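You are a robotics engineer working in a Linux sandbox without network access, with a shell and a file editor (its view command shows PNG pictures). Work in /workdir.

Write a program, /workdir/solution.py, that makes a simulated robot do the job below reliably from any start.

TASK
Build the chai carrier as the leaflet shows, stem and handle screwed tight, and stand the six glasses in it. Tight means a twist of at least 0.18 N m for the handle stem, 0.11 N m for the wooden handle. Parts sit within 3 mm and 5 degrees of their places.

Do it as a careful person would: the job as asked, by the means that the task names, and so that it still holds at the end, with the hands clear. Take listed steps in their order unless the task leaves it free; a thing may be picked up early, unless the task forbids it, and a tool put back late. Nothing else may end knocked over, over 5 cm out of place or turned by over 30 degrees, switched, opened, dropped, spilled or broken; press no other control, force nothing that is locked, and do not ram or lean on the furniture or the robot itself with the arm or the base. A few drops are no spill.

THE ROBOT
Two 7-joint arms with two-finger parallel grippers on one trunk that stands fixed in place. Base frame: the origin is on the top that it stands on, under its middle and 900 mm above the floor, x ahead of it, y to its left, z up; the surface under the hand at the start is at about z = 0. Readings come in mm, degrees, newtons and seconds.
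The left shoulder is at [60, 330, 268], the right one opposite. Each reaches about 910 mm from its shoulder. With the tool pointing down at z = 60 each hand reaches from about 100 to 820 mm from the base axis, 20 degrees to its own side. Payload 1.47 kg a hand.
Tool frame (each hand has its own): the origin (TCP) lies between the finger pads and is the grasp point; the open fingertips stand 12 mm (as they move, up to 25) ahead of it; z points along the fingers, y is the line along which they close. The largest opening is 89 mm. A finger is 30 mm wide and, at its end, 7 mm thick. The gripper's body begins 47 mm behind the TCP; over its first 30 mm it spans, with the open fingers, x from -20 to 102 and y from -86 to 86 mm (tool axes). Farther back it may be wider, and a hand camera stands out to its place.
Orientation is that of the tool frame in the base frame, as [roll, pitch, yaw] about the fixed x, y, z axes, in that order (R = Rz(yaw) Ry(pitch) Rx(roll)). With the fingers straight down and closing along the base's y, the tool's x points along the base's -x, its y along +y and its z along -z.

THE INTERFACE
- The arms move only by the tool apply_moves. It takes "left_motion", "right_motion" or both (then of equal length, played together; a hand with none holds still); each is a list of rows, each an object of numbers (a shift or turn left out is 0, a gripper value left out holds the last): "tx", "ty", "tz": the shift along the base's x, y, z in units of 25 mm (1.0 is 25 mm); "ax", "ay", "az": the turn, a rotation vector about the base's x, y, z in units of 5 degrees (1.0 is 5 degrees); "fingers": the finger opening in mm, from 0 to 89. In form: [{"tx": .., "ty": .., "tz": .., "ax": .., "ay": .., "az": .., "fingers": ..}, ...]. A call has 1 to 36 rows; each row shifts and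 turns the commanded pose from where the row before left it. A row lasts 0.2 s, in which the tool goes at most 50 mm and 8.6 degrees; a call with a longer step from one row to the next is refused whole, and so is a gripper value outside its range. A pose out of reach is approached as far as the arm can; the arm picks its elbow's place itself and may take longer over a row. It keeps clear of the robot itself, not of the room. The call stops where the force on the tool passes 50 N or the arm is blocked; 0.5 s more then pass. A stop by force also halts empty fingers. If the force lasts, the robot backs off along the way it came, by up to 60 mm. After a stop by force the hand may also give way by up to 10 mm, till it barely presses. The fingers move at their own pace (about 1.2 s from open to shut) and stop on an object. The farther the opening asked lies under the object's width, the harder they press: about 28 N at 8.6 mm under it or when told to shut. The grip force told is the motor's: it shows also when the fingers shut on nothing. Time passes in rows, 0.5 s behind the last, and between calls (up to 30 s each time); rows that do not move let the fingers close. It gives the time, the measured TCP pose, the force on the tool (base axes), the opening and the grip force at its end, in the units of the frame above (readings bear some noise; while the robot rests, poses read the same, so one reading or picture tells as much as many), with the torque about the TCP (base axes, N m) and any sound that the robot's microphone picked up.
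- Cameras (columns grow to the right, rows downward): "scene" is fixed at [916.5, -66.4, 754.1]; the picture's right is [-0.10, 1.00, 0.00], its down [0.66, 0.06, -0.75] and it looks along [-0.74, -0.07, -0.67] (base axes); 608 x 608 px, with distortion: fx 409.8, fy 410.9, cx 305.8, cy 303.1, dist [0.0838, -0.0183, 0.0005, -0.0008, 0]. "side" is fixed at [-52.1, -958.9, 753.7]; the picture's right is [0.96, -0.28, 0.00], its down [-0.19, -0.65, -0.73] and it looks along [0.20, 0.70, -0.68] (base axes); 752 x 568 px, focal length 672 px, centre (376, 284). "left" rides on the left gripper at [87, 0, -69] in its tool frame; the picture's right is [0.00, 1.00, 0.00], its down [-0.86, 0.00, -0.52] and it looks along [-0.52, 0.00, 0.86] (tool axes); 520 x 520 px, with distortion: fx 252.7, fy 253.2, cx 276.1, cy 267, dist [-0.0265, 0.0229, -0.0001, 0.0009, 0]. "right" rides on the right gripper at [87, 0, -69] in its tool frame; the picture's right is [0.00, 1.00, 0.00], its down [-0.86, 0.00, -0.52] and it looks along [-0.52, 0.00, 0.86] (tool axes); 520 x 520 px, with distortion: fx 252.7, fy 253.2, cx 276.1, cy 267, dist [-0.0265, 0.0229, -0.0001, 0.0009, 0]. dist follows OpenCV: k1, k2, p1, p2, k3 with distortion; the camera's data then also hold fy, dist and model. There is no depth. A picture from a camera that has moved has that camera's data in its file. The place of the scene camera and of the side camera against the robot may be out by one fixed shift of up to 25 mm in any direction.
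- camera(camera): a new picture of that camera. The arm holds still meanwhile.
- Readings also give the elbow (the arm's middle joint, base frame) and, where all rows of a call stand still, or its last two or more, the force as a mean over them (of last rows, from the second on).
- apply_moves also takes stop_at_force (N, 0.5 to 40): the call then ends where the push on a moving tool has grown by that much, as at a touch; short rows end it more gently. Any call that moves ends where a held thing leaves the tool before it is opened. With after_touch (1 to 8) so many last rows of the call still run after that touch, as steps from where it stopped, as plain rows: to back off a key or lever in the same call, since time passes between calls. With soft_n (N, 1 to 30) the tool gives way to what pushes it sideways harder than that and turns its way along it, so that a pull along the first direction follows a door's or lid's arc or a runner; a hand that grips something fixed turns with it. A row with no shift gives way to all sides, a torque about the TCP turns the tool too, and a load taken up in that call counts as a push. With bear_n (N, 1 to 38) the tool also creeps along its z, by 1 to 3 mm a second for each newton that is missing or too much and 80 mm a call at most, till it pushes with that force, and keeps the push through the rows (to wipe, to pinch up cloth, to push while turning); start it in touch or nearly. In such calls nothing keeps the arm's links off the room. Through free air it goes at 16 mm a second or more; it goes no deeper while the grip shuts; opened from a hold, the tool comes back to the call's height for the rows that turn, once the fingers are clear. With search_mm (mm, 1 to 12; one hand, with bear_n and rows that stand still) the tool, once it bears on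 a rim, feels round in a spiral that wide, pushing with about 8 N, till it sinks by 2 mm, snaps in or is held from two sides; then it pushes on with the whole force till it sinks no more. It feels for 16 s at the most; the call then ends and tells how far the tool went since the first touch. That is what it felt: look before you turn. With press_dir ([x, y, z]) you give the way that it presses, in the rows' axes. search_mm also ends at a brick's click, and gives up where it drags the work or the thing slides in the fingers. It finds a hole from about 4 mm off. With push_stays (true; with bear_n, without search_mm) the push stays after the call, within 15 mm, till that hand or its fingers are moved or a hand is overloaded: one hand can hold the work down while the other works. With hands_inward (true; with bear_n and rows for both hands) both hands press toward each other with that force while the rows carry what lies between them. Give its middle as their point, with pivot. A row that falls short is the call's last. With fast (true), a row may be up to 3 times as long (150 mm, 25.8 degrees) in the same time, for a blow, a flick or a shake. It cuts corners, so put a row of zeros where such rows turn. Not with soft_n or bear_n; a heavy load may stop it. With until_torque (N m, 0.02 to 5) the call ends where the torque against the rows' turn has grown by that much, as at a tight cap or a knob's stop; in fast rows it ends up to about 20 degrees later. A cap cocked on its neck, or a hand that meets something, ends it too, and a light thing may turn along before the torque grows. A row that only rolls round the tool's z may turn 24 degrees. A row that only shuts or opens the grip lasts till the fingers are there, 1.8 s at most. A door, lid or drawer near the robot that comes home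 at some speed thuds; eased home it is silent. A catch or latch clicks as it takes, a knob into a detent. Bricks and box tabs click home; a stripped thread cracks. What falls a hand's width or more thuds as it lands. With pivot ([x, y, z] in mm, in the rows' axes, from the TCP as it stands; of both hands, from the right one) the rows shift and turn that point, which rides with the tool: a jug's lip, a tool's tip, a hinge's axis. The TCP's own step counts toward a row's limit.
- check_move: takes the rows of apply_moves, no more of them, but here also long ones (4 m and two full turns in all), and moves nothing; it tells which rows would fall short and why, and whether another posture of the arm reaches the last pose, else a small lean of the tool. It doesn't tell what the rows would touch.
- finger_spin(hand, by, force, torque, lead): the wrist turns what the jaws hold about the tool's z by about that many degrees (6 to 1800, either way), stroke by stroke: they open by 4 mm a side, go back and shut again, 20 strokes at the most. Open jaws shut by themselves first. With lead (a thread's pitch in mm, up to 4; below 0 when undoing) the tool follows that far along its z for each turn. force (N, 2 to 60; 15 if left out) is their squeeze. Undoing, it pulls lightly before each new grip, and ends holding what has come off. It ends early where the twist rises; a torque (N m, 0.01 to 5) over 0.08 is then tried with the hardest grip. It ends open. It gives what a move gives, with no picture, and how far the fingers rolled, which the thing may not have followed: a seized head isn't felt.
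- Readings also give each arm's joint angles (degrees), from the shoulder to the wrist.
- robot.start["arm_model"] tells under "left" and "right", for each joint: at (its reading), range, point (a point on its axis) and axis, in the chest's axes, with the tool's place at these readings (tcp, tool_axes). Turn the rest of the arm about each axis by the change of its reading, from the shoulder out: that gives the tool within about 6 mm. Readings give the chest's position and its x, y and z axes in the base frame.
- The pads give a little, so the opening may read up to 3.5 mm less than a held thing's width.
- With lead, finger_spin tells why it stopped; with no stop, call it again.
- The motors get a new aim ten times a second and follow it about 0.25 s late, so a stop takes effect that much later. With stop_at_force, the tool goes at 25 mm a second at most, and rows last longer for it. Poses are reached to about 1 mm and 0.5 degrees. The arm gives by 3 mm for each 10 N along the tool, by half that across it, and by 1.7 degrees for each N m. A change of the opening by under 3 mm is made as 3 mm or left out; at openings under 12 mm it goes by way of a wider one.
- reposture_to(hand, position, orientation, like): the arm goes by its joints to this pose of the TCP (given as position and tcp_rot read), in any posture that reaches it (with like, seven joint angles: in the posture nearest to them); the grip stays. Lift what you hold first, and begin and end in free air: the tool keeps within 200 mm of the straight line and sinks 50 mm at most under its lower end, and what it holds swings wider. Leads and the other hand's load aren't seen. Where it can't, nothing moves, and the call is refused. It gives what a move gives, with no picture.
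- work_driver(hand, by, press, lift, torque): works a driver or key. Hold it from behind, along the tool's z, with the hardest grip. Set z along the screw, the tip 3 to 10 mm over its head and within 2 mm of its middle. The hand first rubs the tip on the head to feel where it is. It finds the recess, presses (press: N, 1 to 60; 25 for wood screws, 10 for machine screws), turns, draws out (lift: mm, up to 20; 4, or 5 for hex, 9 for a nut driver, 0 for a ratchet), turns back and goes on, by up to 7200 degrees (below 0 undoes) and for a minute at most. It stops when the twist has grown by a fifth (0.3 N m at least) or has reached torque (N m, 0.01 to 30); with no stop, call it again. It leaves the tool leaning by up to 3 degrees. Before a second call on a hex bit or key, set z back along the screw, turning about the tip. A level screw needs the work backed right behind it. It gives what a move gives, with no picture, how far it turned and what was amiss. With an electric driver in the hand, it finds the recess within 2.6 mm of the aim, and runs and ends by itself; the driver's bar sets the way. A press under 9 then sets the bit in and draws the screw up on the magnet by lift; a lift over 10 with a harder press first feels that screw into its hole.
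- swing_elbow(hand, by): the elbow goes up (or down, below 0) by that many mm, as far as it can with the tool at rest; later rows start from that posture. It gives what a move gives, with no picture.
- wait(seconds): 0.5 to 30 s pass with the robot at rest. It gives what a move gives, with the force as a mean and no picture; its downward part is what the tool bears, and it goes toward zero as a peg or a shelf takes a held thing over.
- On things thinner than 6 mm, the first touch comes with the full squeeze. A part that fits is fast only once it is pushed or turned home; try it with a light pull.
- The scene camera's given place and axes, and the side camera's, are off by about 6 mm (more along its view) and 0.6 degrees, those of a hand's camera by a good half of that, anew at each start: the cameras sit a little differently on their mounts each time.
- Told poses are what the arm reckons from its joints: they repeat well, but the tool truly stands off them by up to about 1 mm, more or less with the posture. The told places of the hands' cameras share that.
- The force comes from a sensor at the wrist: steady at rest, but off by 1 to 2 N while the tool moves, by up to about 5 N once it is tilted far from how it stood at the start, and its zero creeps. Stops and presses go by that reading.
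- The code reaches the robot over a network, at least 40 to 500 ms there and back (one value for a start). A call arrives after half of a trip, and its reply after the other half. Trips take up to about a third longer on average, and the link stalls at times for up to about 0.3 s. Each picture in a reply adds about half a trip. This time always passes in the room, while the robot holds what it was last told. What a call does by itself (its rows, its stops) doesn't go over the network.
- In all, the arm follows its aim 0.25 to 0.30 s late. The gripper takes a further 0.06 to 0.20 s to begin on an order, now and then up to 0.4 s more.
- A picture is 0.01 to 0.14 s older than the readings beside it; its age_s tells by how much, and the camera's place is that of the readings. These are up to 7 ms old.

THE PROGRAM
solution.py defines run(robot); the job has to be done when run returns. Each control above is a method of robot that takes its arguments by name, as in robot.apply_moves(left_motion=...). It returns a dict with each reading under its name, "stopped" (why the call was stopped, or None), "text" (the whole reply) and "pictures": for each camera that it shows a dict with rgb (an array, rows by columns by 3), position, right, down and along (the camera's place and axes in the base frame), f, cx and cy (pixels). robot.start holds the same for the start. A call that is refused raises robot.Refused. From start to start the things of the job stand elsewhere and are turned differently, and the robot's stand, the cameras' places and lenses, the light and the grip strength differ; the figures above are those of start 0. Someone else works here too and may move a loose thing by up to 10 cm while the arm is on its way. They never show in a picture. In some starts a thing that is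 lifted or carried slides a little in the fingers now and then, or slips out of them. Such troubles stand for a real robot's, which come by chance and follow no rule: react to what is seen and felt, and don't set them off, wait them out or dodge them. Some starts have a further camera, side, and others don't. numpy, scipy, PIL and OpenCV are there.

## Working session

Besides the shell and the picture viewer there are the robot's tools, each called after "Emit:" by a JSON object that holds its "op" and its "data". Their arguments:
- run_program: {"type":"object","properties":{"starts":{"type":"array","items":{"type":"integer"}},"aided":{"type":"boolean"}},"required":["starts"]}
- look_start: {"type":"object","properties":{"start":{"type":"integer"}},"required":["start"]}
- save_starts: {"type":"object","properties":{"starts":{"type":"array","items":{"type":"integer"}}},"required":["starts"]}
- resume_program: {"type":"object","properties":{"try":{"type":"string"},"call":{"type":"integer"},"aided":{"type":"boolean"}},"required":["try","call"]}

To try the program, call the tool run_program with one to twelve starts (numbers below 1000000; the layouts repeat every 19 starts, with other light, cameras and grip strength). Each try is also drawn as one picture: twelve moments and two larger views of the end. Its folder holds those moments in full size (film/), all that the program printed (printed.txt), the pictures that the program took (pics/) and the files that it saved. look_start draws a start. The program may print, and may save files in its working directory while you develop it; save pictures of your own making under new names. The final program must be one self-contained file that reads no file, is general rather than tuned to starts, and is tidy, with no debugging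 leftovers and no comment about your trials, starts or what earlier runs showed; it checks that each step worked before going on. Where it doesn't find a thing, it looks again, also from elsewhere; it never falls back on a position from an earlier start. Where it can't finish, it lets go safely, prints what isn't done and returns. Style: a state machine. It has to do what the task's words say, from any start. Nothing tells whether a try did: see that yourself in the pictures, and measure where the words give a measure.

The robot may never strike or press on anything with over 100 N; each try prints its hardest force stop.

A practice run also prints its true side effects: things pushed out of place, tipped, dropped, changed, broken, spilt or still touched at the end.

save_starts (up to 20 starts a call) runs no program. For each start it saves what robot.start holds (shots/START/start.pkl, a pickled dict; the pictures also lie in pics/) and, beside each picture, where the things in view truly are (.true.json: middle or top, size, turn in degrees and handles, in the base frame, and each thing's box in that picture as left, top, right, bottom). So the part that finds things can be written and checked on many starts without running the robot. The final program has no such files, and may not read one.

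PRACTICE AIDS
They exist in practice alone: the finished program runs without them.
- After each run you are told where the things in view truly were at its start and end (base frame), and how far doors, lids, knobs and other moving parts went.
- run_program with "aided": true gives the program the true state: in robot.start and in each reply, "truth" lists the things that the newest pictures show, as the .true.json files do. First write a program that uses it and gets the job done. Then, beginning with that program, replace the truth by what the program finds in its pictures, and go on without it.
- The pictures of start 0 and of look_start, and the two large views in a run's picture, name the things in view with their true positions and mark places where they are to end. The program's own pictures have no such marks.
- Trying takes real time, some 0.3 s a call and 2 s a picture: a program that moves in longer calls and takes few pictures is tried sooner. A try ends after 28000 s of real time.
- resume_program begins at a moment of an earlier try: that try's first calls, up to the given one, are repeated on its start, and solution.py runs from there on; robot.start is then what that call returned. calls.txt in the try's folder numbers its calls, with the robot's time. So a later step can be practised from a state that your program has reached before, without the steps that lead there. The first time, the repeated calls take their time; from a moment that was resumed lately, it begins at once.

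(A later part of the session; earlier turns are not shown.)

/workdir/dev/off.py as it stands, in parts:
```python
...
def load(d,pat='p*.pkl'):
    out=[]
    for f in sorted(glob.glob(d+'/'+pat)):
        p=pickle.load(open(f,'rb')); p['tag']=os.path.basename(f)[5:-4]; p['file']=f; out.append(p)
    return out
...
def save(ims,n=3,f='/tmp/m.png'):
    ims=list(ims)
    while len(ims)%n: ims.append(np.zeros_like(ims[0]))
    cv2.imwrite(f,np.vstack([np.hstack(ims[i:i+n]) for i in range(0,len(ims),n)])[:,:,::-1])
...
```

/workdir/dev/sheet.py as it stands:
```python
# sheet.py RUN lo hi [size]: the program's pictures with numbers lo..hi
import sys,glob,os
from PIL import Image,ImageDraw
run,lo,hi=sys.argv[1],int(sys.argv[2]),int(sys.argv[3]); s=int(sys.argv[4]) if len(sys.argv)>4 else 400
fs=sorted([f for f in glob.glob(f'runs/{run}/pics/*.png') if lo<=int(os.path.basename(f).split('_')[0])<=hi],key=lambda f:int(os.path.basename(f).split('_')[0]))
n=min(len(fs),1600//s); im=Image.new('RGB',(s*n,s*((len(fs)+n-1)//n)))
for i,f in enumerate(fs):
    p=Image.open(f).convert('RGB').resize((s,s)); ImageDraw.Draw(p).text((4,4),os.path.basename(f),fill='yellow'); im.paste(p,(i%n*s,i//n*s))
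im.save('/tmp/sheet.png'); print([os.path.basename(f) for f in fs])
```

Emit:
{"op": "run_program", "data": {"starts": [412,413,414,415,416,417,418,419,420,421,422,423]}}

```text
start 412: the program ran to its end; ended at 1088 s after 549 calls; force stops 0; side effects: none; picture: runs/045_start412/film.png
truly, at the start (base frame, mm): carrier base middle [198.0, -91.0, 39.0], turned -65.0 degrees; glass rack middle [263.0, -414.0, 23.0], turned -97.0 degrees; brass pillar middle [429.0, -280.0, 36.0], turned 90.0 degrees; brass pillar middle [429.0, -320.0, 36.0], turned 90.0 degrees; brass pillar middle [429.0, -360.0, 36.0], turned 90.0 degrees; brass pillar middle [429.0, -400.0, 36.0], turned 90.0 degrees; chai glass middle [389.0, -177.0, 43.0], turned 142.0 degrees; chai glass middle [314.0, 132.0, 43.0], turned -155.0 degrees; chai glass middle [411.0, 124.0, 43.0], turned -156.0 degrees; chai glass middle [341.0, 226.0, 43.0], turned -139.0 degrees; chai glass middle [96.0, 208.0, 43.0], turned 163.0 degrees; chai glass middle [195.0, 206.0, 43.0], turned 127.0 degrees; handle stem middle [394.0, -51.0, 13.0], turned 120.0 degrees; wooden handle middle [429.0, -452.0, 32.0], turned 0.0 degrees; leaflet middle [610.0, 55.0, 133.0], turned -91.0 degrees; spray bottle trigger middle [767.0, 6.0, 225.0], turned to -0.0 degrees (shut 0.0, open 20.0)
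truly, at the end (base frame, mm): carrier base middle [210.0, -95.0, 39.0], turned -75.0 degrees; glass rack middle [211.0, -96.0, 59.0], turned 105.0 degrees; brass pillar middle [311.0, -190.0, 36.0], turned 15.0 degrees; brass pillar middle [249.0, 37.0, 36.0], turned 160.0 degrees; brass pillar middle [110.0, -1.0, 36.0], turned -151.0 degrees; brass pillar middle [175.0, -226.0, 23.0], turned 124.0 degrees; chai glass middle [254.0, -84.0, 59.0], turned 119.0 degrees; chai glass middle [169.0, -107.0, 59.0], turned 175.0 degrees; chai glass middle [232.0, -8.0, 59.0], turned -55.0 degrees; chai glass middle [190.0, -183.0, 59.0], turned 54.0 degrees; chai glass middle [274.0, -159.0, 59.0], turned 174.0 degrees; chai glass middle [148.0, -32.0, 59.0], turned 94.0 degrees; handle stem middle [210.0, -95.0, 107.0], turned 123.0 degrees; wooden handle middle [210.0, -95.0, 156.0], turned 105.0 degrees
truly, parts that move: spray bottle trigger turns from 0 (shut) to 20 (open) degrees: -0 at the start, -0 to -0 on the way, -0 at the end
The chai carrier is built and the six glasses stand in it.

start 413: the program ran to its end; ended at 1172 s after 661 calls; force stops 0; side effects: none; picture: runs/045_start413/film.png
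truly, at the start (base frame, mm): carrier base middle [276.0, -99.0, 39.0], turned -92.0 degrees; glass rack middle [262.0, -394.0, 23.0], turned -98.0 degrees; brass pillar middle [429.0, -280.0, 36.0], turned 90.0 degrees; brass pillar middle [429.0, -320.0, 36.0], turned 90.0 degrees; brass pillar middle [429.0, -360.0, 36.0], turned 90.0 degrees; brass pillar middle [429.0, -400.0, 36.0], turned 90.0 degrees; chai glass middle [333.0, 246.0, 43.0], turned 14.0 degrees; chai glass middle [193.0, 105.0, 43.0], turned 94.0 degrees; chai glass middle [406.0, 115.0, 43.0], turned -90.0 degrees; chai glass middle [420.0, -127.0, 43.0], turned 14.0 degrees; chai glass middle [422.0, 255.0, 43.0], turned 99.0 degrees; chai glass middle [109.0, 84.0, 43.0], turned -90.0 degrees; handle stem middle [113.0, -85.0, 13.0], turned -94.0 degrees; wooden handle middle [429.0, -452.0, 32.0], turned 0.0 degrees; leaflet middle [593.0, 65.0, 133.0], turned -87.0 degrees; parts board middle [429.0, -370.0, 12.0], turned -90.0 degrees
truly, at the end (base frame, mm): carrier base middle [275.0, -100.0, 39.0], turned -92.0 degrees; glass rack middle [275.0, -100.0, 59.0], turned 88.0 degrees; brass pillar middle [344.0, -220.0, 36.0], turned 16.0 degrees; brass pillar middle [351.0, 16.0, 36.0], turned -166.0 degrees; brass pillar middle [207.0, 20.0, 36.0], turned -144.0 degrees; brass pillar middle [200.0, -216.0, 36.0], turned -132.0 degrees; chai glass middle [318.0, -180.0, 59.0], turned -39.0 degrees; chai glass middle [232.0, -98.0, 59.0], turned 75.0 degrees; chai glass middle [229.0, -176.0, 59.0], turned -9.0 degrees; chai glass middle [319.0, -101.0, 59.0], turned 1.0 degrees; chai glass middle [233.0, -20.0, 59.0], turned 133.0 degrees; chai glass middle [321.0, -24.0,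 59.0], turned -90.0 degrees; handle stem middle [275.0, -100.0, 107.0], turned -100.0 degrees; wooden handle middle [275.0, -100.0, 156.0], turned 87.0 degrees
The chai carrier is built and the six glasses stand in it.

start 414: the program ran to its end; ended at 827 s after 468 calls; force stops 0; side effects: none; picture: runs/045_start414/film.png
truly, at the start (base frame, mm): carrier base middle [255.0, -114.0, 39.0], turned -83.0 degrees; glass rack middle [211.0, -417.0, 23.0], turned -94.0 degrees; brass pillar middle [429.0, -280.0, 36.0], turned 90.0 degrees; brass pillar middle [429.0, -320.0, 36.0], turned 90.0 degrees; brass pillar middle [429.0, -360.0, 36.0], turned 90.0 degrees; brass pillar middle [429.0, -400.0, 36.0], turned 90.0 degrees; chai glass middle [261.0, 97.0, 43.0], turned 105.0 degrees; chai glass middle [314.0, 233.0, 43.0], turned 57.0 degrees; chai glass middle [272.0, 357.0, 43.0], turned 153.0 degrees; chai glass middle [77.0, 141.0, 43.0], turned -77.0 degrees; chai glass middle [417.0, -53.0, 43.0], turned -53.0 degrees; chai glass middle [373.0, 82.0, 43.0], turned 102.0 degrees; handle stem middle [401.0, 313.0, 13.0], turned 80.0 degrees; wooden handle middle [429.0, -452.0, 32.0], turned 0.0 degrees; leaflet middle [604.0, 36.0, 133.0], turned -94.0 degrees; watering can middle [650.0, -320.0, 105.0], turned 160.0 degrees
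truly, at the end (base frame, mm): carrier base middle [254.0, -114.0, 39.0], turned -83.0 degrees; glass rack middle [211.0, -417.0, 23.0], turned -94.0 degrees; brass pillar middle [339.0, -223.0, 36.0], turned 128.0 degrees; brass pillar middle [394.0, -321.0, 18.0], turned 91.0 degrees; brass pillar middle [311.0, 11.0, 36.0], turned 148.0 degrees; brass pillar middle [168.0, -6.0, 36.0], turned 35.0 degrees; chai glass middle [261.0, 97.0, 43.0], turned 105.0 degrees; chai glass middle [314.0, 233.0, 43.0], turned 57.0 degrees; chai glass middle [272.0, 357.0, 43.0], turned 153.0 degrees; chai glass middle [77.0, 141.0, 43.0], turned -77.0 degrees; chai glass middle [417.0, -53.0, 43.0], turned -53.0 degrees; chai glass middle [373.0, 82.0, 43.0], turned 102.0 degrees; handle stem middle [169.0, 107.0, 45.0], turned -87.0 degrees; wooden handle middle [429.0, -452.0, 32.0], turned 0.0 degrees; leaflet middle [604.0, 36.0, 133.0], turned -94.0 degrees
truly, parts that move: spray bottle trigger turns from 0 (shut) to 20 (open) degrees: -0 at the start, -0 to -0 on the way, -0 at the end
Not done: pillar (1), rack (1), stem (1), glass (6), handle (1), tightening the stem, tightening the handle
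Last troubles: no finger reaches the pillar; no finger reaches the pillar; no finger reaches the pillar

start 415: the program ran to its end; ended at 825 s after 500 calls; force stops 0; side effects: none; picture: runs/045_start415/film.png
truly, at the start (base frame, mm): carrier base middle [274.0, -100.0, 39.0], turned -90.0 degrees; glass rack middle [245.0, -421.0, 23.0], turned -80.0 degrees; brass pillar middle [429.0, -280.0, 36.0], turned 90.0 degrees; brass pillar middle [429.0, -320.0, 36.0], turned 90.0 degrees; brass pillar middle [429.0, -360.0, 36.0], turned 90.0 degrees; brass pillar middle [429.0, -400.0, 36.0], turned 90.0 degrees; chai glass middle [207.0, 93.0, 43.0], turned -107.0 degrees; chai glass middle [98.0, -146.0, 43.0], turned 59.0 degrees; chai glass middle [421.0, -86.0, 43.0], turned 4.0 degrees; chai glass middle [371.0, 301.0, 43.0], turned -25.0 degrees; chai glass middle [358.0, 111.0, 43.0], turned 93.0 degrees; chai glass middle [122.0, 210.0, 43.0], turned -116.0 degrees; handle stem middle [293.0, 173.0, 13.0], turned -98.0 degrees; wooden handle middle [429.0, -452.0, 32.0], turned 0.0 degrees; watering can middle [650.0, -320.0, 105.0], turned 160.0 degrees; leaflet middle [590.0, 34.0, 133.0], turned -83.0 degrees
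truly, at the end (base frame, mm): carrier base middle [274.0, -102.0, 39.0], turned -90.0 degrees; glass rack middle [274.0, -102.0, 59.0], turned 90.0 degrees; brass pillar middle [345.0, -220.0, 36.0], turned 144.0 degrees; brass pillar middle [346.0, 16.0, 36.0], turned -101.0 degrees; brass pillar middle [202.0, 16.0, 36.0], turned -135.0 degrees; brass pillar middle [202.0, -220.0, 36.0], turned -116.0 degrees; chai glass middle [320.0, -24.0, 59.0], turned -129.0 degrees; chai glass middle [230.0, -102.0, 59.0], turned 139.0 degrees; chai glass middle [319.0, -103.0, 59.0], turned 13.0 degrees; chai glass middle [230.0, -179.0, 59.0], turned 34.0 degrees; chai glass middle [319.0, -180.0, 59.0], turned 101.0 degrees; chai glass middle [230.0, -23.0, 59.0], turned -12.0 degrees; handle stem middle [274.0, -102.0, 107.0], turned -56.0 degrees; wooden handle middle [274.0, -102.0, 156.0], turned 93.0 degrees; plate rest middle [245.0, -421.0, 10.0], turned -79.0 degrees
truly, parts that move: spray bottle trigger turns from 0 (shut) to 20 (open) degrees: -0 at the start, -0 to -0 on the way, -0 at the end
The chai carrier is built and the six glasses stand in it.

start 416: the program ran to its end; ended at 820 s after 458 calls; force stops 0; side effects: none; picture: runs/045_start416/film.png
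truly, at the start (base frame, mm): carrier base middle [254.0, -256.0, 39.0], turned -88.0 degrees; glass rack middle [145.0, -587.0, 23.0], turned -60.0 degrees; brass pillar middle [377.0, -436.0, 36.0], turned 89.0 degrees; brass pillar middle [377.0, -476.0, 36.0], turned 89.0 degrees; brass pillar middle [377.0, -516.0, 36.0], turned 89.0 degrees; brass pillar middle [376.0, -556.0, 36.0], turned 89.0 degrees; chai glass middle [92.0, -198.0, 43.0], turned -150.0 degrees; chai glass middle [258.0, -64.0, 43.0], turned 12.0 degrees; chai glass middle [273.0, 43.0, 43.0], turned 103.0 degrees; chai glass middle [354.0, -52.0, 43.0], turned 140.0 degrees; chai glass middle [338.0, 133.0, 43.0], turned 34.0 degrees; chai glass middle [133.0, 27.0, 43.0], turned 140.0 degrees; handle stem middle [125.0, -84.0, 13.0], turned 52.0 degrees; wooden handle middle [376.0, -608.0, 32.0], turned -1.0 degrees; leaflet middle [529.0, -69.0, 133.0], turned -90.0 degrees; spray bottle trigger middle [718.0, -144.0, 225.0], turned to -0.0 degrees (shut 0.0, open 20.0)
truly, at the end (base frame, mm): carrier base middle [303.0, -233.0, 39.0], turned -98.0 degrees; glass rack middle [303.0, -234.0, 59.0], turned 82.0 degrees; brass pillar middle [358.0, -360.0, 36.0], turned 35.0 degrees; brass pillar middle [390.0, -126.0, 36.0], turned 169.0 degrees; brass pillar middle [248.0, -106.0, 36.0], turned 77.0 degrees; brass pillar middle [215.0, -340.0, 36.0], turned -160.0 degrees; chai glass middle [271.0, -151.0, 59.0], turned 162.0 degrees; chai glass middle [346.0, -239.0, 59.0], turned -62.0 degrees; chai glass middle [337.0, -318.0, 59.0], turned -11.0 degrees; chai glass middle [261.0, -228.0, 59.0], turned -111.0 degrees; chai glass middle [248.0, -306.0, 59.0], turned -173.0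 degrees; chai glass middle [359.0, -163.0, 59.0], turned 157.0 degrees; handle stem middle [303.0, -233.0, 107.0], turned 43.0 degrees; wooden handle middle [303.0, -233.0, 156.0], turned 83.0 degrees; plate rest middle [145.0, -588.0, 10.0], turned -60.0 degrees
truly, parts that move: spray bottle trigger turns from 0 (shut) to 20 (open) degrees: -0 at the start, -0 to -0 on the way, -0 at the end
The chai carrier is built and the six glasses stand in it.

start 417: the program ran to its end; ended at 883 s after 551 calls; force stops 0; side effects: none; picture: runs/045_start417/film.png
truly, at the start (base frame, mm): carrier base middle [255.0, -117.0, 39.0], turned 169.0 degrees; glass rack middle [255.0, -385.0, 23.0], turned -77.0 degrees; brass pillar middle [429.0, -280.0, 36.0], turned 90.0 degrees; brass pillar middle [429.0, -320.0, 36.0], turned 90.0 degrees; brass pillar middle [429.0, -360.0, 36.0], turned 90.0 degrees; brass pillar middle [429.0, -400.0, 36.0], turned 90.0 degrees; chai glass middle [236.0, 109.0, 43.0], turned -179.0 degrees; chai glass middle [116.0, 50.0, 43.0], turned 38.0 degrees; chai glass middle [366.0, 122.0, 43.0], turned 179.0 degrees; chai glass middle [122.0, 215.0, 43.0], turned 45.0 degrees; chai glass middle [247.0, 285.0, 43.0], turned 82.0 degrees; chai glass middle [370.0, 221.0, 43.0], turned 111.0 degrees; handle stem middle [262.0, 189.0, 13.0], turned 146.0 degrees; wooden handle middle [429.0, -452.0, 32.0], turned 0.0 degrees; leaflet middle [580.0, 134.0, 133.0], turned -90.0 degrees; flask cup middle [810.0, 250.0, 241.0], turned 90.0 degrees
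truly, at the end (base frame, mm): carrier base middle [254.0, -121.0, 39.0], turned 169.0 degrees; glass rack middle [254.0, -121.0, 59.0], turned -11.0 degrees; brass pillar middle [356.0, -214.0, 36.0], turned 96.0 degrees; brass pillar middle [383.0, -73.0, 36.0], turned 112.0 degrees; brass pillar middle [152.0, -28.0, 36.0], turned 94.0 degrees; brass pillar middle [124.0, -169.0, 36.0], turned -101.0 degrees; chai glass middle [262.0, -78.0, 59.0], turned 170.0 degrees; chai glass middle [244.0, -165.0, 59.0], turned 57.0 degrees; chai glass middle [340.0, -93.0, 59.0], turned 118.0 degrees; chai glass middle [168.0, -149.0, 59.0], turned -113.0 degrees; chai glass middle [186.0, -62.0, 59.0], turned 94.0 degrees; chai glass middle [323.0, -180.0, 59.0], turned 71.0 degrees; handle stem middle [254.0, -121.0, 107.0], turned -129.0 degrees; wooden handle middle [254.0, -121.0, 156.0], turned 170.0 degrees
truly, parts that move: spray bottle trigger turns from 0 (shut) to 20 (open) degrees: -0 at the start, -0 to -0 on the way, -0 at the end
The chai carrier is built and the six glasses stand in it.

start 418: the program ran to its end; ended at 795 s after 467 calls; force stops 0; side effects: none; picture: runs/045_start418/film.png
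truly, at the start (base frame, mm): carrier base middle [274.0, -200.0, 39.0], turned -90.0 degrees; glass rack middle [235.0, -527.0, 23.0], turned -101.0 degrees; brass pillar middle [429.0, -380.0, 36.0], turned 90.0 degrees; brass pillar middle [429.0, -420.0, 36.0], turned 90.0 degrees; brass pillar middle [429.0, -460.0, 36.0], turned 90.0 degrees; brass pillar middle [429.0, -500.0, 36.0], turned 90.0 degrees; chai glass middle [25.0, -160.0, 43.0], turned -34.0 degrees; chai glass middle [417.0, -12.0, 43.0], turned 159.0 degrees; chai glass middle [178.0, -12.0, 43.0], turned -57.0 degrees; chai glass middle [397.0, 263.0, 43.0], turned 88.0 degrees; chai glass middle [278.0, 202.0, 43.0], turned 43.0 degrees; chai glass middle [322.0, 101.0, 43.0], turned -10.0 degrees; handle stem middle [420.0, -199.0, 13.0], turned 58.0 degrees; wooden handle middle [429.0, -552.0, 32.0], turned 0.0 degrees; leaflet middle [591.0, -21.0, 133.0], turned -91.0 degrees; parts board middle [429.0, -470.0, 12.0], turned -90.0 degrees
truly, at the end (base frame, mm): carrier base middle [271.0, -201.0, 39.0], turned -90.0 degrees; glass rack middle [271.0, -201.0, 59.0], turned 90.0 degrees; brass pillar middle [342.0, -83.0, 36.0], turned 141.0 degrees; brass pillar middle [343.0, -319.0, 36.0], turned -178.0 degrees; brass pillar middle [198.0, -83.0, 36.0], turned 162.0 degrees; brass pillar middle [199.0, -319.0, 36.0], turned -149.0 degrees; chai glass middle [225.0, -124.0, 59.0], turned -99.0 degrees; chai glass middle [227.0, -203.0, 59.0], turned 165.0 degrees; chai glass middle [314.0, -202.0, 59.0], turned -157.0 degrees; chai glass middle [227.0, -280.0, 59.0], turned -96.0 degrees; chai glass middle [315.0, -280.0, 59.0], turned -68.0 degrees; chai glass middle [315.0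, -124.0, 59.0], turned -56.0 degrees; handle stem middle [271.0, -201.0, 107.0], turned -160.0 degrees; wooden handle middle [271.0, -201.0, 156.0], turned 90.0 degrees; plate rest middle [234.0, -527.0, 10.0], turned -101.0 degrees
The chai carrier is built and the six glasses stand in it.

start 419: the program ran to its end; ended at 1194 s after 582 calls; force stops 0; side effects: none; picture: runs/045_start419/film.png
truly, at the start (base frame, mm): carrier base middle [206.0, -34.0, 39.0], turned -173.0 degrees; glass rack middle [222.0, -336.0, 23.0], turned -91.0 degrees; brass pillar middle [429.0, -180.0, 36.0], turned 90.0 degrees; brass pillar middle [429.0, -220.0, 36.0], turned 90.0 degrees; brass pillar middle [429.0, -260.0, 36.0], turned 90.0 degrees; brass pillar middle [429.0, -300.0, 36.0], turned 90.0 degrees; chai glass middle [396.0, 74.0, 43.0], turned 90.0 degrees; chai glass middle [301.0, 186.0, 43.0], turned -166.0 degrees; chai glass middle [186.0, 291.0, 43.0], turned 4.0 degrees; chai glass middle [387.0, 257.0, 43.0], turned 81.0 degrees; chai glass middle [375.0, 359.0, 43.0], turned 23.0 degrees; chai glass middle [276.0, 308.0, 43.0], turned 96.0 degrees; handle stem middle [110.0, 147.0, 13.0], turned 11.0 degrees; wooden handle middle [429.0, -352.0, 32.0], turned 0.0 degrees; watering can middle [650.0, -220.0, 105.0], turned 160.0 degrees; parts board middle [429.0, -270.0, 12.0], turned -90.0 degrees
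truly, at the end (base frame, mm): carrier base middle [213.0, -35.0, 39.0], turned 179.0 degrees; glass rack middle [213.0, -36.0, 59.0], turned -1.0 degrees; brass pillar middle [330.0, -108.0, 36.0], turned 92.0 degrees; brass pillar middle [332.0, 36.0, 36.0], turned 148.0 degrees; brass pillar middle [96.0, 38.0, 36.0], turned 17.0 degrees; brass pillar middle [94.0, -106.0, 36.0], turned 172.0 degrees; chai glass middle [214.0, 9.0, 59.0], turned 116.0 degrees; chai glass middle [212.0, -79.0, 59.0], turned -157.0 degrees; chai glass middle [290.0, 7.0, 59.0], turned 8.0 degrees; chai glass middle [290.0, -82.0, 59.0], turned 95.0 degrees; chai glass middle [134.0, -79.0, 59.0], turned -173.0 degrees; chai glass middle [135.0, 8.0, 59.0], turned 147.0 degrees; handle stem middle [213.0, -35.0, 107.0], turned -81.0 degrees; wooden handle middle [213.0, -35.0, 156.0], turned 180.0 degrees
The chai carrier is built and the six glasses stand in it.

start 420: the program ran to its end; ended at 1012 s after 571 calls; force stops 0; side effects: none; picture: runs/045_start420/film.png
truly, at the start (base frame, mm): carrier base middle [224.0, -250.0, 39.0], turned -90.0 degrees; glass rack middle [133.0, -550.0, 23.0], turned -99.0 degrees; brass pillar middle [379.0, -430.0, 36.0], turned 90.0 degrees; brass pillar middle [379.0, -470.0, 36.0], turned 90.0 degrees; brass pillar middle [379.0, -510.0, 36.0], turned 90.0 degrees; brass pillar middle [379.0, -550.0, 36.0], turned 90.0 degrees; chai glass middle [362.0, -279.0, 43.0], turned 113.0 degrees; chai glass middle [288.0, -67.0, 43.0], turned -70.0 degrees; chai glass middle [48.0, -233.0, 43.0], turned 19.0 degrees; chai glass middle [359.0, 25.0, 43.0], turned 133.0 degrees; chai glass middle [366.0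, 123.0, 43.0], turned -93.0 degrees; chai glass middle [215.0, 155.0, 43.0], turned 175.0 degrees; handle stem middle [149.0, 40.0, 13.0], turned -113.0 degrees; wooden handle middle [379.0, -602.0, 32.0], turned 0.0 degrees; leaflet middle [540.0, -106.0, 133.0], turned -82.0 degrees; watering can middle [600.0, -470.0, 105.0], turned 160.0 degrees
truly, at the end (base frame, mm): carrier base middle [309.0, -238.0, 39.0], turned -90.0 degrees; glass rack middle [309.0, -238.0, 59.0], turned 90.0 degrees; brass pillar middle [381.0, -356.0, 36.0], turned 77.0 degrees; brass pillar middle [237.0, -120.0, 36.0], turned -133.0 degrees; brass pillar middle [381.0, -121.0, 36.0], turned -12.0 degrees; brass pillar middle [237.0, -356.0, 36.0], turned -145.0 degrees; chai glass middle [355.0, -160.0, 59.0], turned -164.0 degrees; chai glass middle [354.0, -239.0, 59.0], turned 21.0 degrees; chai glass middle [266.0, -160.0, 59.0], turned -8.0 degrees; chai glass middle [267.0, -238.0, 59.0], turned 12.0 degrees; chai glass middle [354.0, -316.0, 59.0], turned 64.0 degrees; chai glass middle [266.0, -317.0, 59.0], turned 66.0 degrees; handle stem middle [309.0, -238.0, 107.0], turned -95.0 degrees; wooden handle middle [309.0, -238.0, 156.0], turned 89.0 degrees; plate rest middle [134.0, -550.0, 10.0], turned -99.0 degrees
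The chai carrier is built and the six glasses stand in it.

start 421: the program ran to its end; ended at 1103 s after 556 calls; force stops 0; side effects: none; picture: runs/045_start421/film.png
truly, at the start (base frame, mm): carrier base middle [274.0, 0.0, 39.0], turned -90.0 degrees; glass rack middle [257.0, -343.0, 23.0], turned -103.0 degrees; brass pillar middle [429.0, -180.0, 36.0], turned 90.0 degrees; brass pillar middle [429.0, -220.0, 36.0], turned 90.0 degrees; brass pillar middle [429.0, -260.0, 36.0], turned 90.0 degrees; brass pillar middle [429.0, -300.0, 36.0], turned 90.0 degrees; chai glass middle [109.0, 136.0, 43.0], turned 46.0 degrees; chai glass middle [359.0, 395.0, 43.0], turned 49.0 degrees; chai glass middle [93.0, 28.0, 43.0], turned 76.0 degrees; chai glass middle [375.0, 275.0, 43.0], turned 59.0 degrees; chai glass middle [413.0, 126.0, 43.0], turned -18.0 degrees; chai glass middle [231.0, 224.0, 43.0], turned 129.0 degrees; handle stem middle [115.0, -67.0, 13.0], turned -134.0 degrees; wooden handle middle [429.0, -352.0, 32.0], turned 0.0 degrees; leaflet middle [596.0, 152.0, 133.0], turned -85.0 degrees; watering can middle [650.0, -220.0, 105.0], turned 160.0 degrees
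truly, at the end (base frame, mm): carrier base middle [270.0, 0.0, 39.0], turned -90.0 degrees; glass rack middle [269.0, 1.0, 59.0], turned -90.0 degrees; brass pillar middle [341.0, -118.0, 36.0], turned 153.0 degrees; brass pillar middle [198.0, -117.0, 36.0], turned 132.0 degrees; brass pillar middle [341.0, 118.0, 36.0], turned 152.0 degrees; brass pillar middle [197.0, 118.0, 36.0], turned -86.0 degrees; chai glass middle [314.0, -78.0, 59.0], turned 59.0 degrees; chai glass middle [227.0, 79.0, 59.0], turned -86.0 degrees; chai glass middle [225.0, 2.0, 59.0], turned 39.0 degrees; chai glass middle [226.0, -77.0, 59.0], turned -31.0 degrees; chai glass middle [313.0, 79.0, 59.0], turned -146.0 degrees; chai glass middle [313.0, 1.0, 59.0], turned 52.0 degrees; handle stem middle [270.0, 0.0, 107.0], turned 8.0 degrees; wooden handle middle [270.0, 0.0, 156.0], turned -90.0 degrees
The chai carrier is built and the six glasses stand in it.

start 422: the program ran to its end; ended at 713 s after 446 calls; force stops 0; side effects: none; picture: runs/045_start422/film.png
truly, at the start (base frame, mm): carrier base middle [200.0, -84.0, 39.0], turned 89.0 degrees; glass rack middle [246.0, -407.0, 23.0], turned -92.0 degrees; brass pillar middle [429.0, -280.0, 36.0], turned 90.0 degrees; brass pillar middle [429.0, -320.0, 36.0], turned 90.0 degrees; brass pillar middle [429.0, -360.0, 36.0], turned 90.0 degrees; brass pillar middle [429.0, -400.0, 36.0], turned 90.0 degrees; chai glass middle [150.0, 234.0, 43.0], turned -39.0 degrees; chai glass middle [194.0, 102.0, 43.0], turned 174.0 degrees; chai glass middle [289.0, 99.0, 43.0], turned -74.0 degrees; chai glass middle [408.0, -1.0, 43.0], turned 105.0 degrees; chai glass middle [422.0, 258.0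, 43.0], turned 98.0 degrees; chai glass middle [248.0, 209.0, 43.0], turned 36.0 degrees; handle stem middle [393.0, -100.0, 13.0], turned 68.0 degrees; wooden handle middle [429.0, -452.0, 32.0], turned 0.0 degrees; watering can middle [650.0, -320.0, 105.0], turned 160.0 degrees; parts board middle [429.0, -370.0, 12.0], turned -90.0 degrees
truly, at the end (base frame, mm): carrier base middle [200.0, -84.0, 39.0], turned 89.0 degrees; glass rack middle [200.0, -84.0, 59.0], turned 89.0 degrees; brass pillar middle [274.0, 32.0, 36.0], turned 43.0 degrees; brass pillar middle [130.0, 35.0, 36.0], turned 75.0 degrees; brass pillar middle [268.0, -204.0, 36.0], turned -170.0 degrees; brass pillar middle [125.0, -200.0, 36.0], turned -36.0 degrees; chai glass middle [241.0, -164.0, 59.0], turned -37.0 degrees; chai glass middle [242.0, -86.0, 59.0], turned 114.0 degrees; chai glass middle [155.0, -83.0, 59.0], turned -141.0 degrees; chai glass middle [245.0, -7.0, 59.0], turned 48.0 degrees; chai glass middle [153.0, -161.0, 59.0], turned 34.0 degrees; chai glass middle [157.0, -4.0, 59.0], turned 144.0 degrees; handle stem middle [200.0, -84.0, 107.0], turned 175.0 degrees; wooden handle middle [200.0, -84.0, 156.0], turned -94.0 degrees
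The chai carrier is built and the six glasses stand in it.

start 423: the program ran to its end; ended at 771 s after 477 calls; force stops 0; side effects: none; picture: runs/045_start423/film.png
truly, at the start (base frame, mm): carrier base middle [220.0, -56.0, 39.0], turned -7.0 degrees; glass rack middle [243.0, -347.0, 23.0], turned -69.0 degrees; brass pillar middle [429.0, -180.0, 36.0], turned 90.0 degrees; brass pillar middle [429.0, -220.0, 36.0], turned 90.0 degrees; brass pillar middle [429.0, -260.0, 36.0], turned 90.0 degrees; brass pillar middle [429.0, -300.0, 36.0], turned 90.0 degrees; chai glass middle [190.0, 123.0, 43.0], turned -155.0 degrees; chai glass middle [235.0, 437.0, 43.0], turned 175.0 degrees; chai glass middle [83.0, 170.0, 43.0], turned 114.0 degrees; chai glass middle [356.0, 220.0, 43.0], turned -152.0 degrees; chai glass middle [395.0, 304.0, 43.0], turned 179.0 degrees; chai glass middle [288.0, 317.0, 43.0], turned 150.0 degrees; handle stem middle [242.0, 226.0, 13.0], turned -167.0 degrees; wooden handle middle [429.0, -352.0, 32.0], turned 0.0 degrees; leaflet middle [593.0, 148.0, 133.0], turned -97.0 degrees; watering can middle [650.0, -220.0, 105.0], turned 160.0 degrees
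truly, at the end (base frame, mm): carrier base middle [218.0, -58.0, 39.0], turned -7.0 degrees; glass rack middle [218.0, -58.0, 59.0], turned -7.0 degrees; brass pillar middle [327.0, -143.0, 36.0], turned 88.0 degrees; brass pillar middle [344.0, 0.0, 36.0], turned 113.0 degrees; brass pillar middle [110.0, 27.0, 36.0], turned 48.0 degrees; brass pillar middle [92.0, -116.0, 36.0], turned -105.0 degrees; chai glass middle [222.0, -14.0, 59.0], turned -118.0 degrees; chai glass middle [135.0, -93.0, 59.0], turned -37.0 degrees; chai glass middle [213.0, -102.0, 59.0], turned 137.0 degrees; chai glass middle [291.0, -111.0, 59.0], turned -96.0 degrees; chai glass middle [145.0, -3.0, 59.0], turned 95.0 degrees; chai glass middle [301.0, -23.0, 59.0], turned 170.0 degrees; handle stem middle [218.0, -58.0, 107.0], turned -81.0 degrees; wooden handle middle [218.0, -58.0, 156.0], turned 169.0 degrees
truly, parts that move: spray bottle trigger turns from 0 (shut) to 20 (open) degrees: -0 at the start, -0 to -0 on the way, -0 at the end
The chai carrier is built and the six glasses stand in it.
```

```bash
cd /workdir && md5sum solution.py && ls runs/045_start412 && ls runs/045_start412/pics | grep -c png && ls runs/045_start412/pics | grep png | tr '\n' ' ' | cut -c1-1500; echo; sed -n 1,3p runs/045_start412/calls.txt | cut -c1-250; grep -n -i "left the tool\|thud\|blocked" runs/045_start412/calls.txt runs/045_start414/calls.txt | cut -c1-220
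```

```text
54f0f891939ff7746dabfbcf9e15ea26  solution.py
calls.txt
film
film.png
pics
printed.txt
solution.py
75
000_left.png 000_right.png 000_scene.png 000_side.png 009_left.png 014_left.png 018_left.png 022_left.png 024_left.png 027_left.png 035_right.png 038_right.png 042_right.png 045_right.png 048_right.png 050_right.png 062_left.png 087_right.png 099_right.png 110_right.png 120_right.png 131_right.png 136_right.png 147_right.png 157_right.png 162_right.png 172_right.png 183_right.png 188_right.png 197_right.png 245_right.png 248_right.png 250_right.png 252_right.png 255_right.png 261_right.png 271_right.png 281_right.png 286_right.png 294_right.png 337_right.png 345_right.png 352_right.png 362_right.png 370_left.png 379_left.png 386_left.png 390_left.png 399_left.png 406_left.png 410_left.png 419_left.png 424_left.png 427_left.png 432_right.png 435_right.png 438_right.png 442_right.png 451_right.png 457_right.png 466_left.png 476_left.png 482_left.png 494_right.png 504_right.png 509_right.png 520_right.png 524_right.png 533_right.png 585_right.png 588_right.png 591_right.png 596_left.png 600_left.png 603_left.png 

1 2.0 s reposture_to
2 4.2 s reposture_to
3 6.2 s reposture_to
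```

View /workdir/runs/045_start412/film.png

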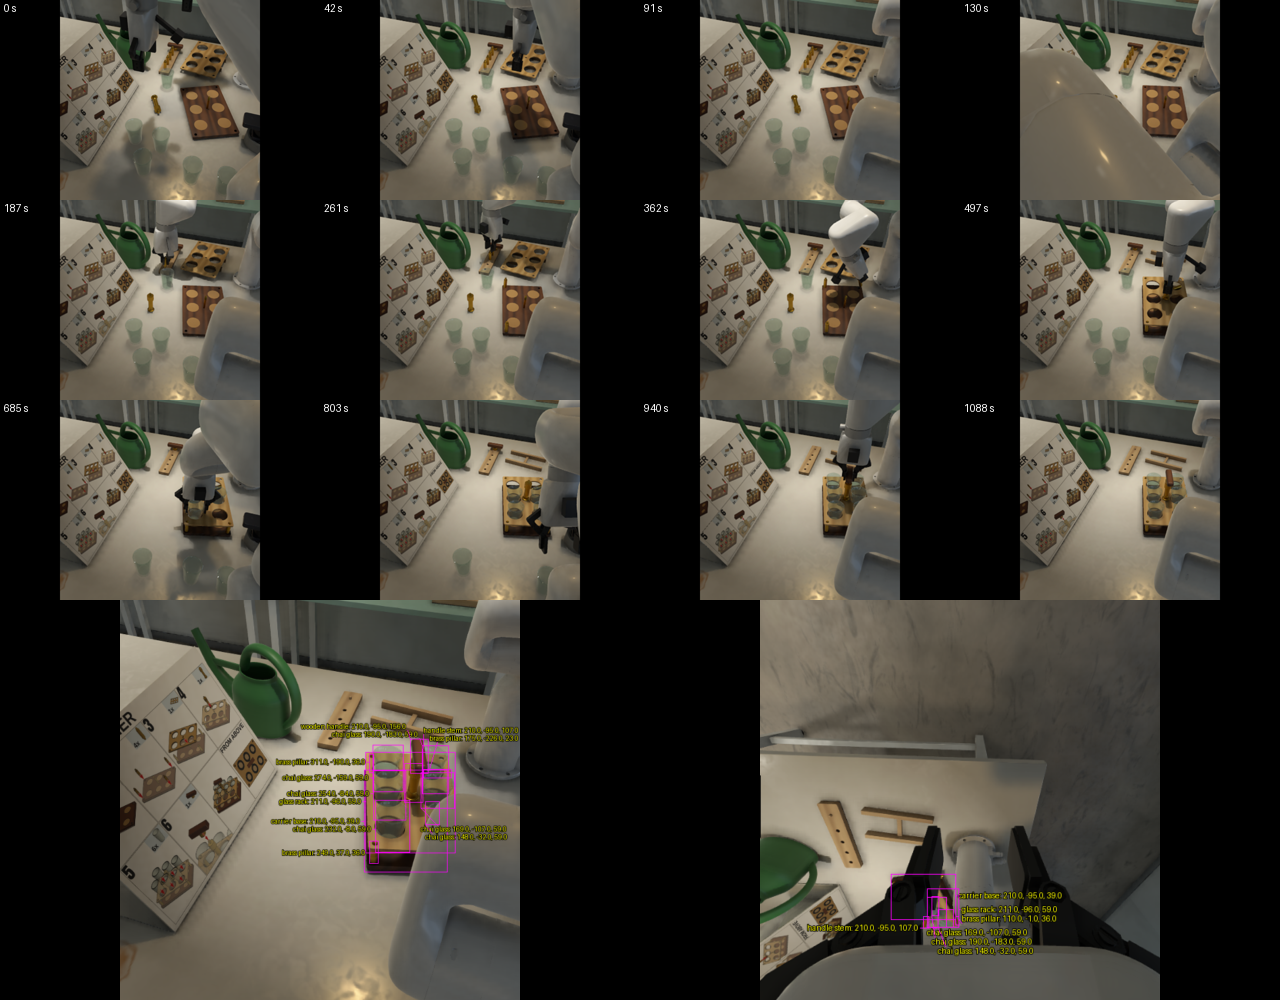

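```bash
cd /workdir && python dev/sheet.py 045_start412 197 255 520; sed -n '196,246p' runs/045_start412/calls.txt | awk '{printf "%s:%s:%s ", $1,$2,substr($4,1,3)}'
```

```text
['197_right.png', '245_right.png', '248_right.png', '250_right.png', '252_right.png', '255_right.png']
196:368.3:app 197:369.5:app 198:371.5:app 199:372.6:app 200:374.6:app 201:375.8:app 202:377.8:app 203:379.0:app 204:380.1:app 205:381.7:app 206:384.3:app 207:385.8:app 208:386.3:cam 209:390.0:rep 210:390.4:che 211:390.9:cam 212:393.3:app 213:393.8:cam 214:396.3:app 215:396.7:cam 216:401.0:rep 217:401.4:che 218:401.9:cam 219:403.9:app 220:406.2:rep 221:408.5:rep 222:409.0:che 223:409.4:cam 224:411.8:app 225:414.6:app 226:416.4:app 227:418.4:app 228:420.1:app 229:422.4:rep 230:424.7:rep 231:425.1:che 232:425.6:cam 233:427.2:app 234:429.8:app 235:432.0:app 236:433.1:app 237:436.3:app 238:439.1:app 239:440.7:app 240:442.9:app 241:444.4:app 242:444.9:cam 243:447.5:app 244:449.9:rep 245:450.4:che 246:450.9:cam 
```

View /tmp/sheet.png

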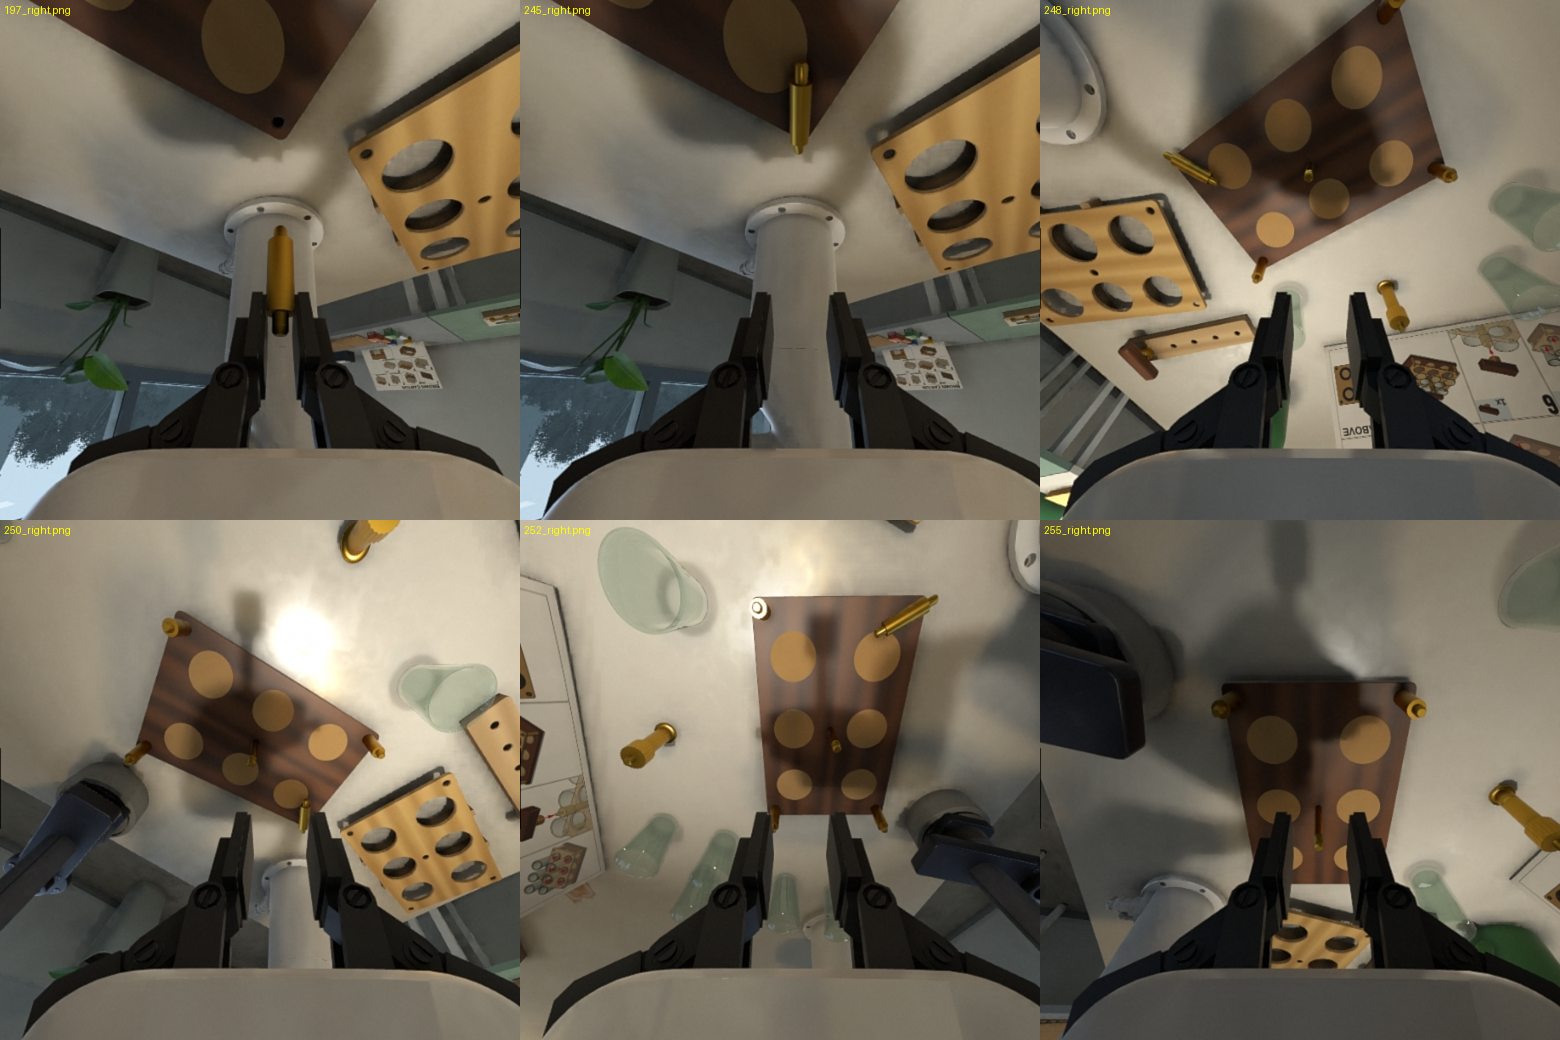

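```bash
cd /workdir && ls runs/045_start414/pics | grep png | tr '\n' ' ' | cut -c1-900; python - <<'EOF'
import glob,os,json,numpy as np
from PIL import Image,ImageDraw
fs=sorted(glob.glob('/workdir/runs/045_start414/pics/*_right.png'),key=lambda f:int(os.path.basename(f).split('_')[0]))
out=[]
for f in fs[-8:]:
    j=json.load(open(f[:-4]+'.json'));
    if not out: print(j.keys())
    d=np.array([394,-321,18.])-j['position']; u=j['cx']+j['f']*(d@j['right'])/(d@j['along']); v=j['cy']+j['f']*(d@j['down'])/(d@j['along'])
    out.append(Image.open(f).convert('RGB').crop((int(u)-50,int(v)-50,int(u)+50,int(v)+50)).resize((300,300),Image.BICUBIC))
im=Image.new('RGB',(1200,600))
for i,p in enumerate(out): im.paste(p,(i%4*300,i//4*300))
im.save('/tmp/m.png')
EOF
```

```text
000_left.png 000_right.png 000_scene.png 000_side.png 009_left.png 014_left.png 017_left.png 021_left.png 023_left.png 025_left.png 033_right.png 036_right.png 040_right.png 043_right.png 045_right.png 048_right.png 056_left.png 067_left.png 086_right.png 095_right.png 106_right.png 110_right.png 124_left.png 129_left.png 132_left.png 138_right.png 141_right.png 145_right.png 149_right.png 159_right.png 169_right.png 175_right.png 185_right.png 195_right.png 204_left.png 208_left.png 211_left.png 217_right.png 220_right.png 223_right.png 229_left.png 233_left.png 237_left.png 242_right.png 245_right.png 249_right.png 254_left.png 259_left.png 262_left.png 267_right.png 270_right.png 274_right.png 279_left.png 284_left.png 287_left.png 292_right.png 295_right.png 298_right.png 304_left.png 308_left.png 311_left.png 317_right.png 320_right.png 323_right.png 329_left.png 333_left.png 336_le
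dict_keys(['position', 'right', 'down', 'along', 'f', 'cx', 'cy', 'fy', 'dist', 'model', 'age_s'])
```

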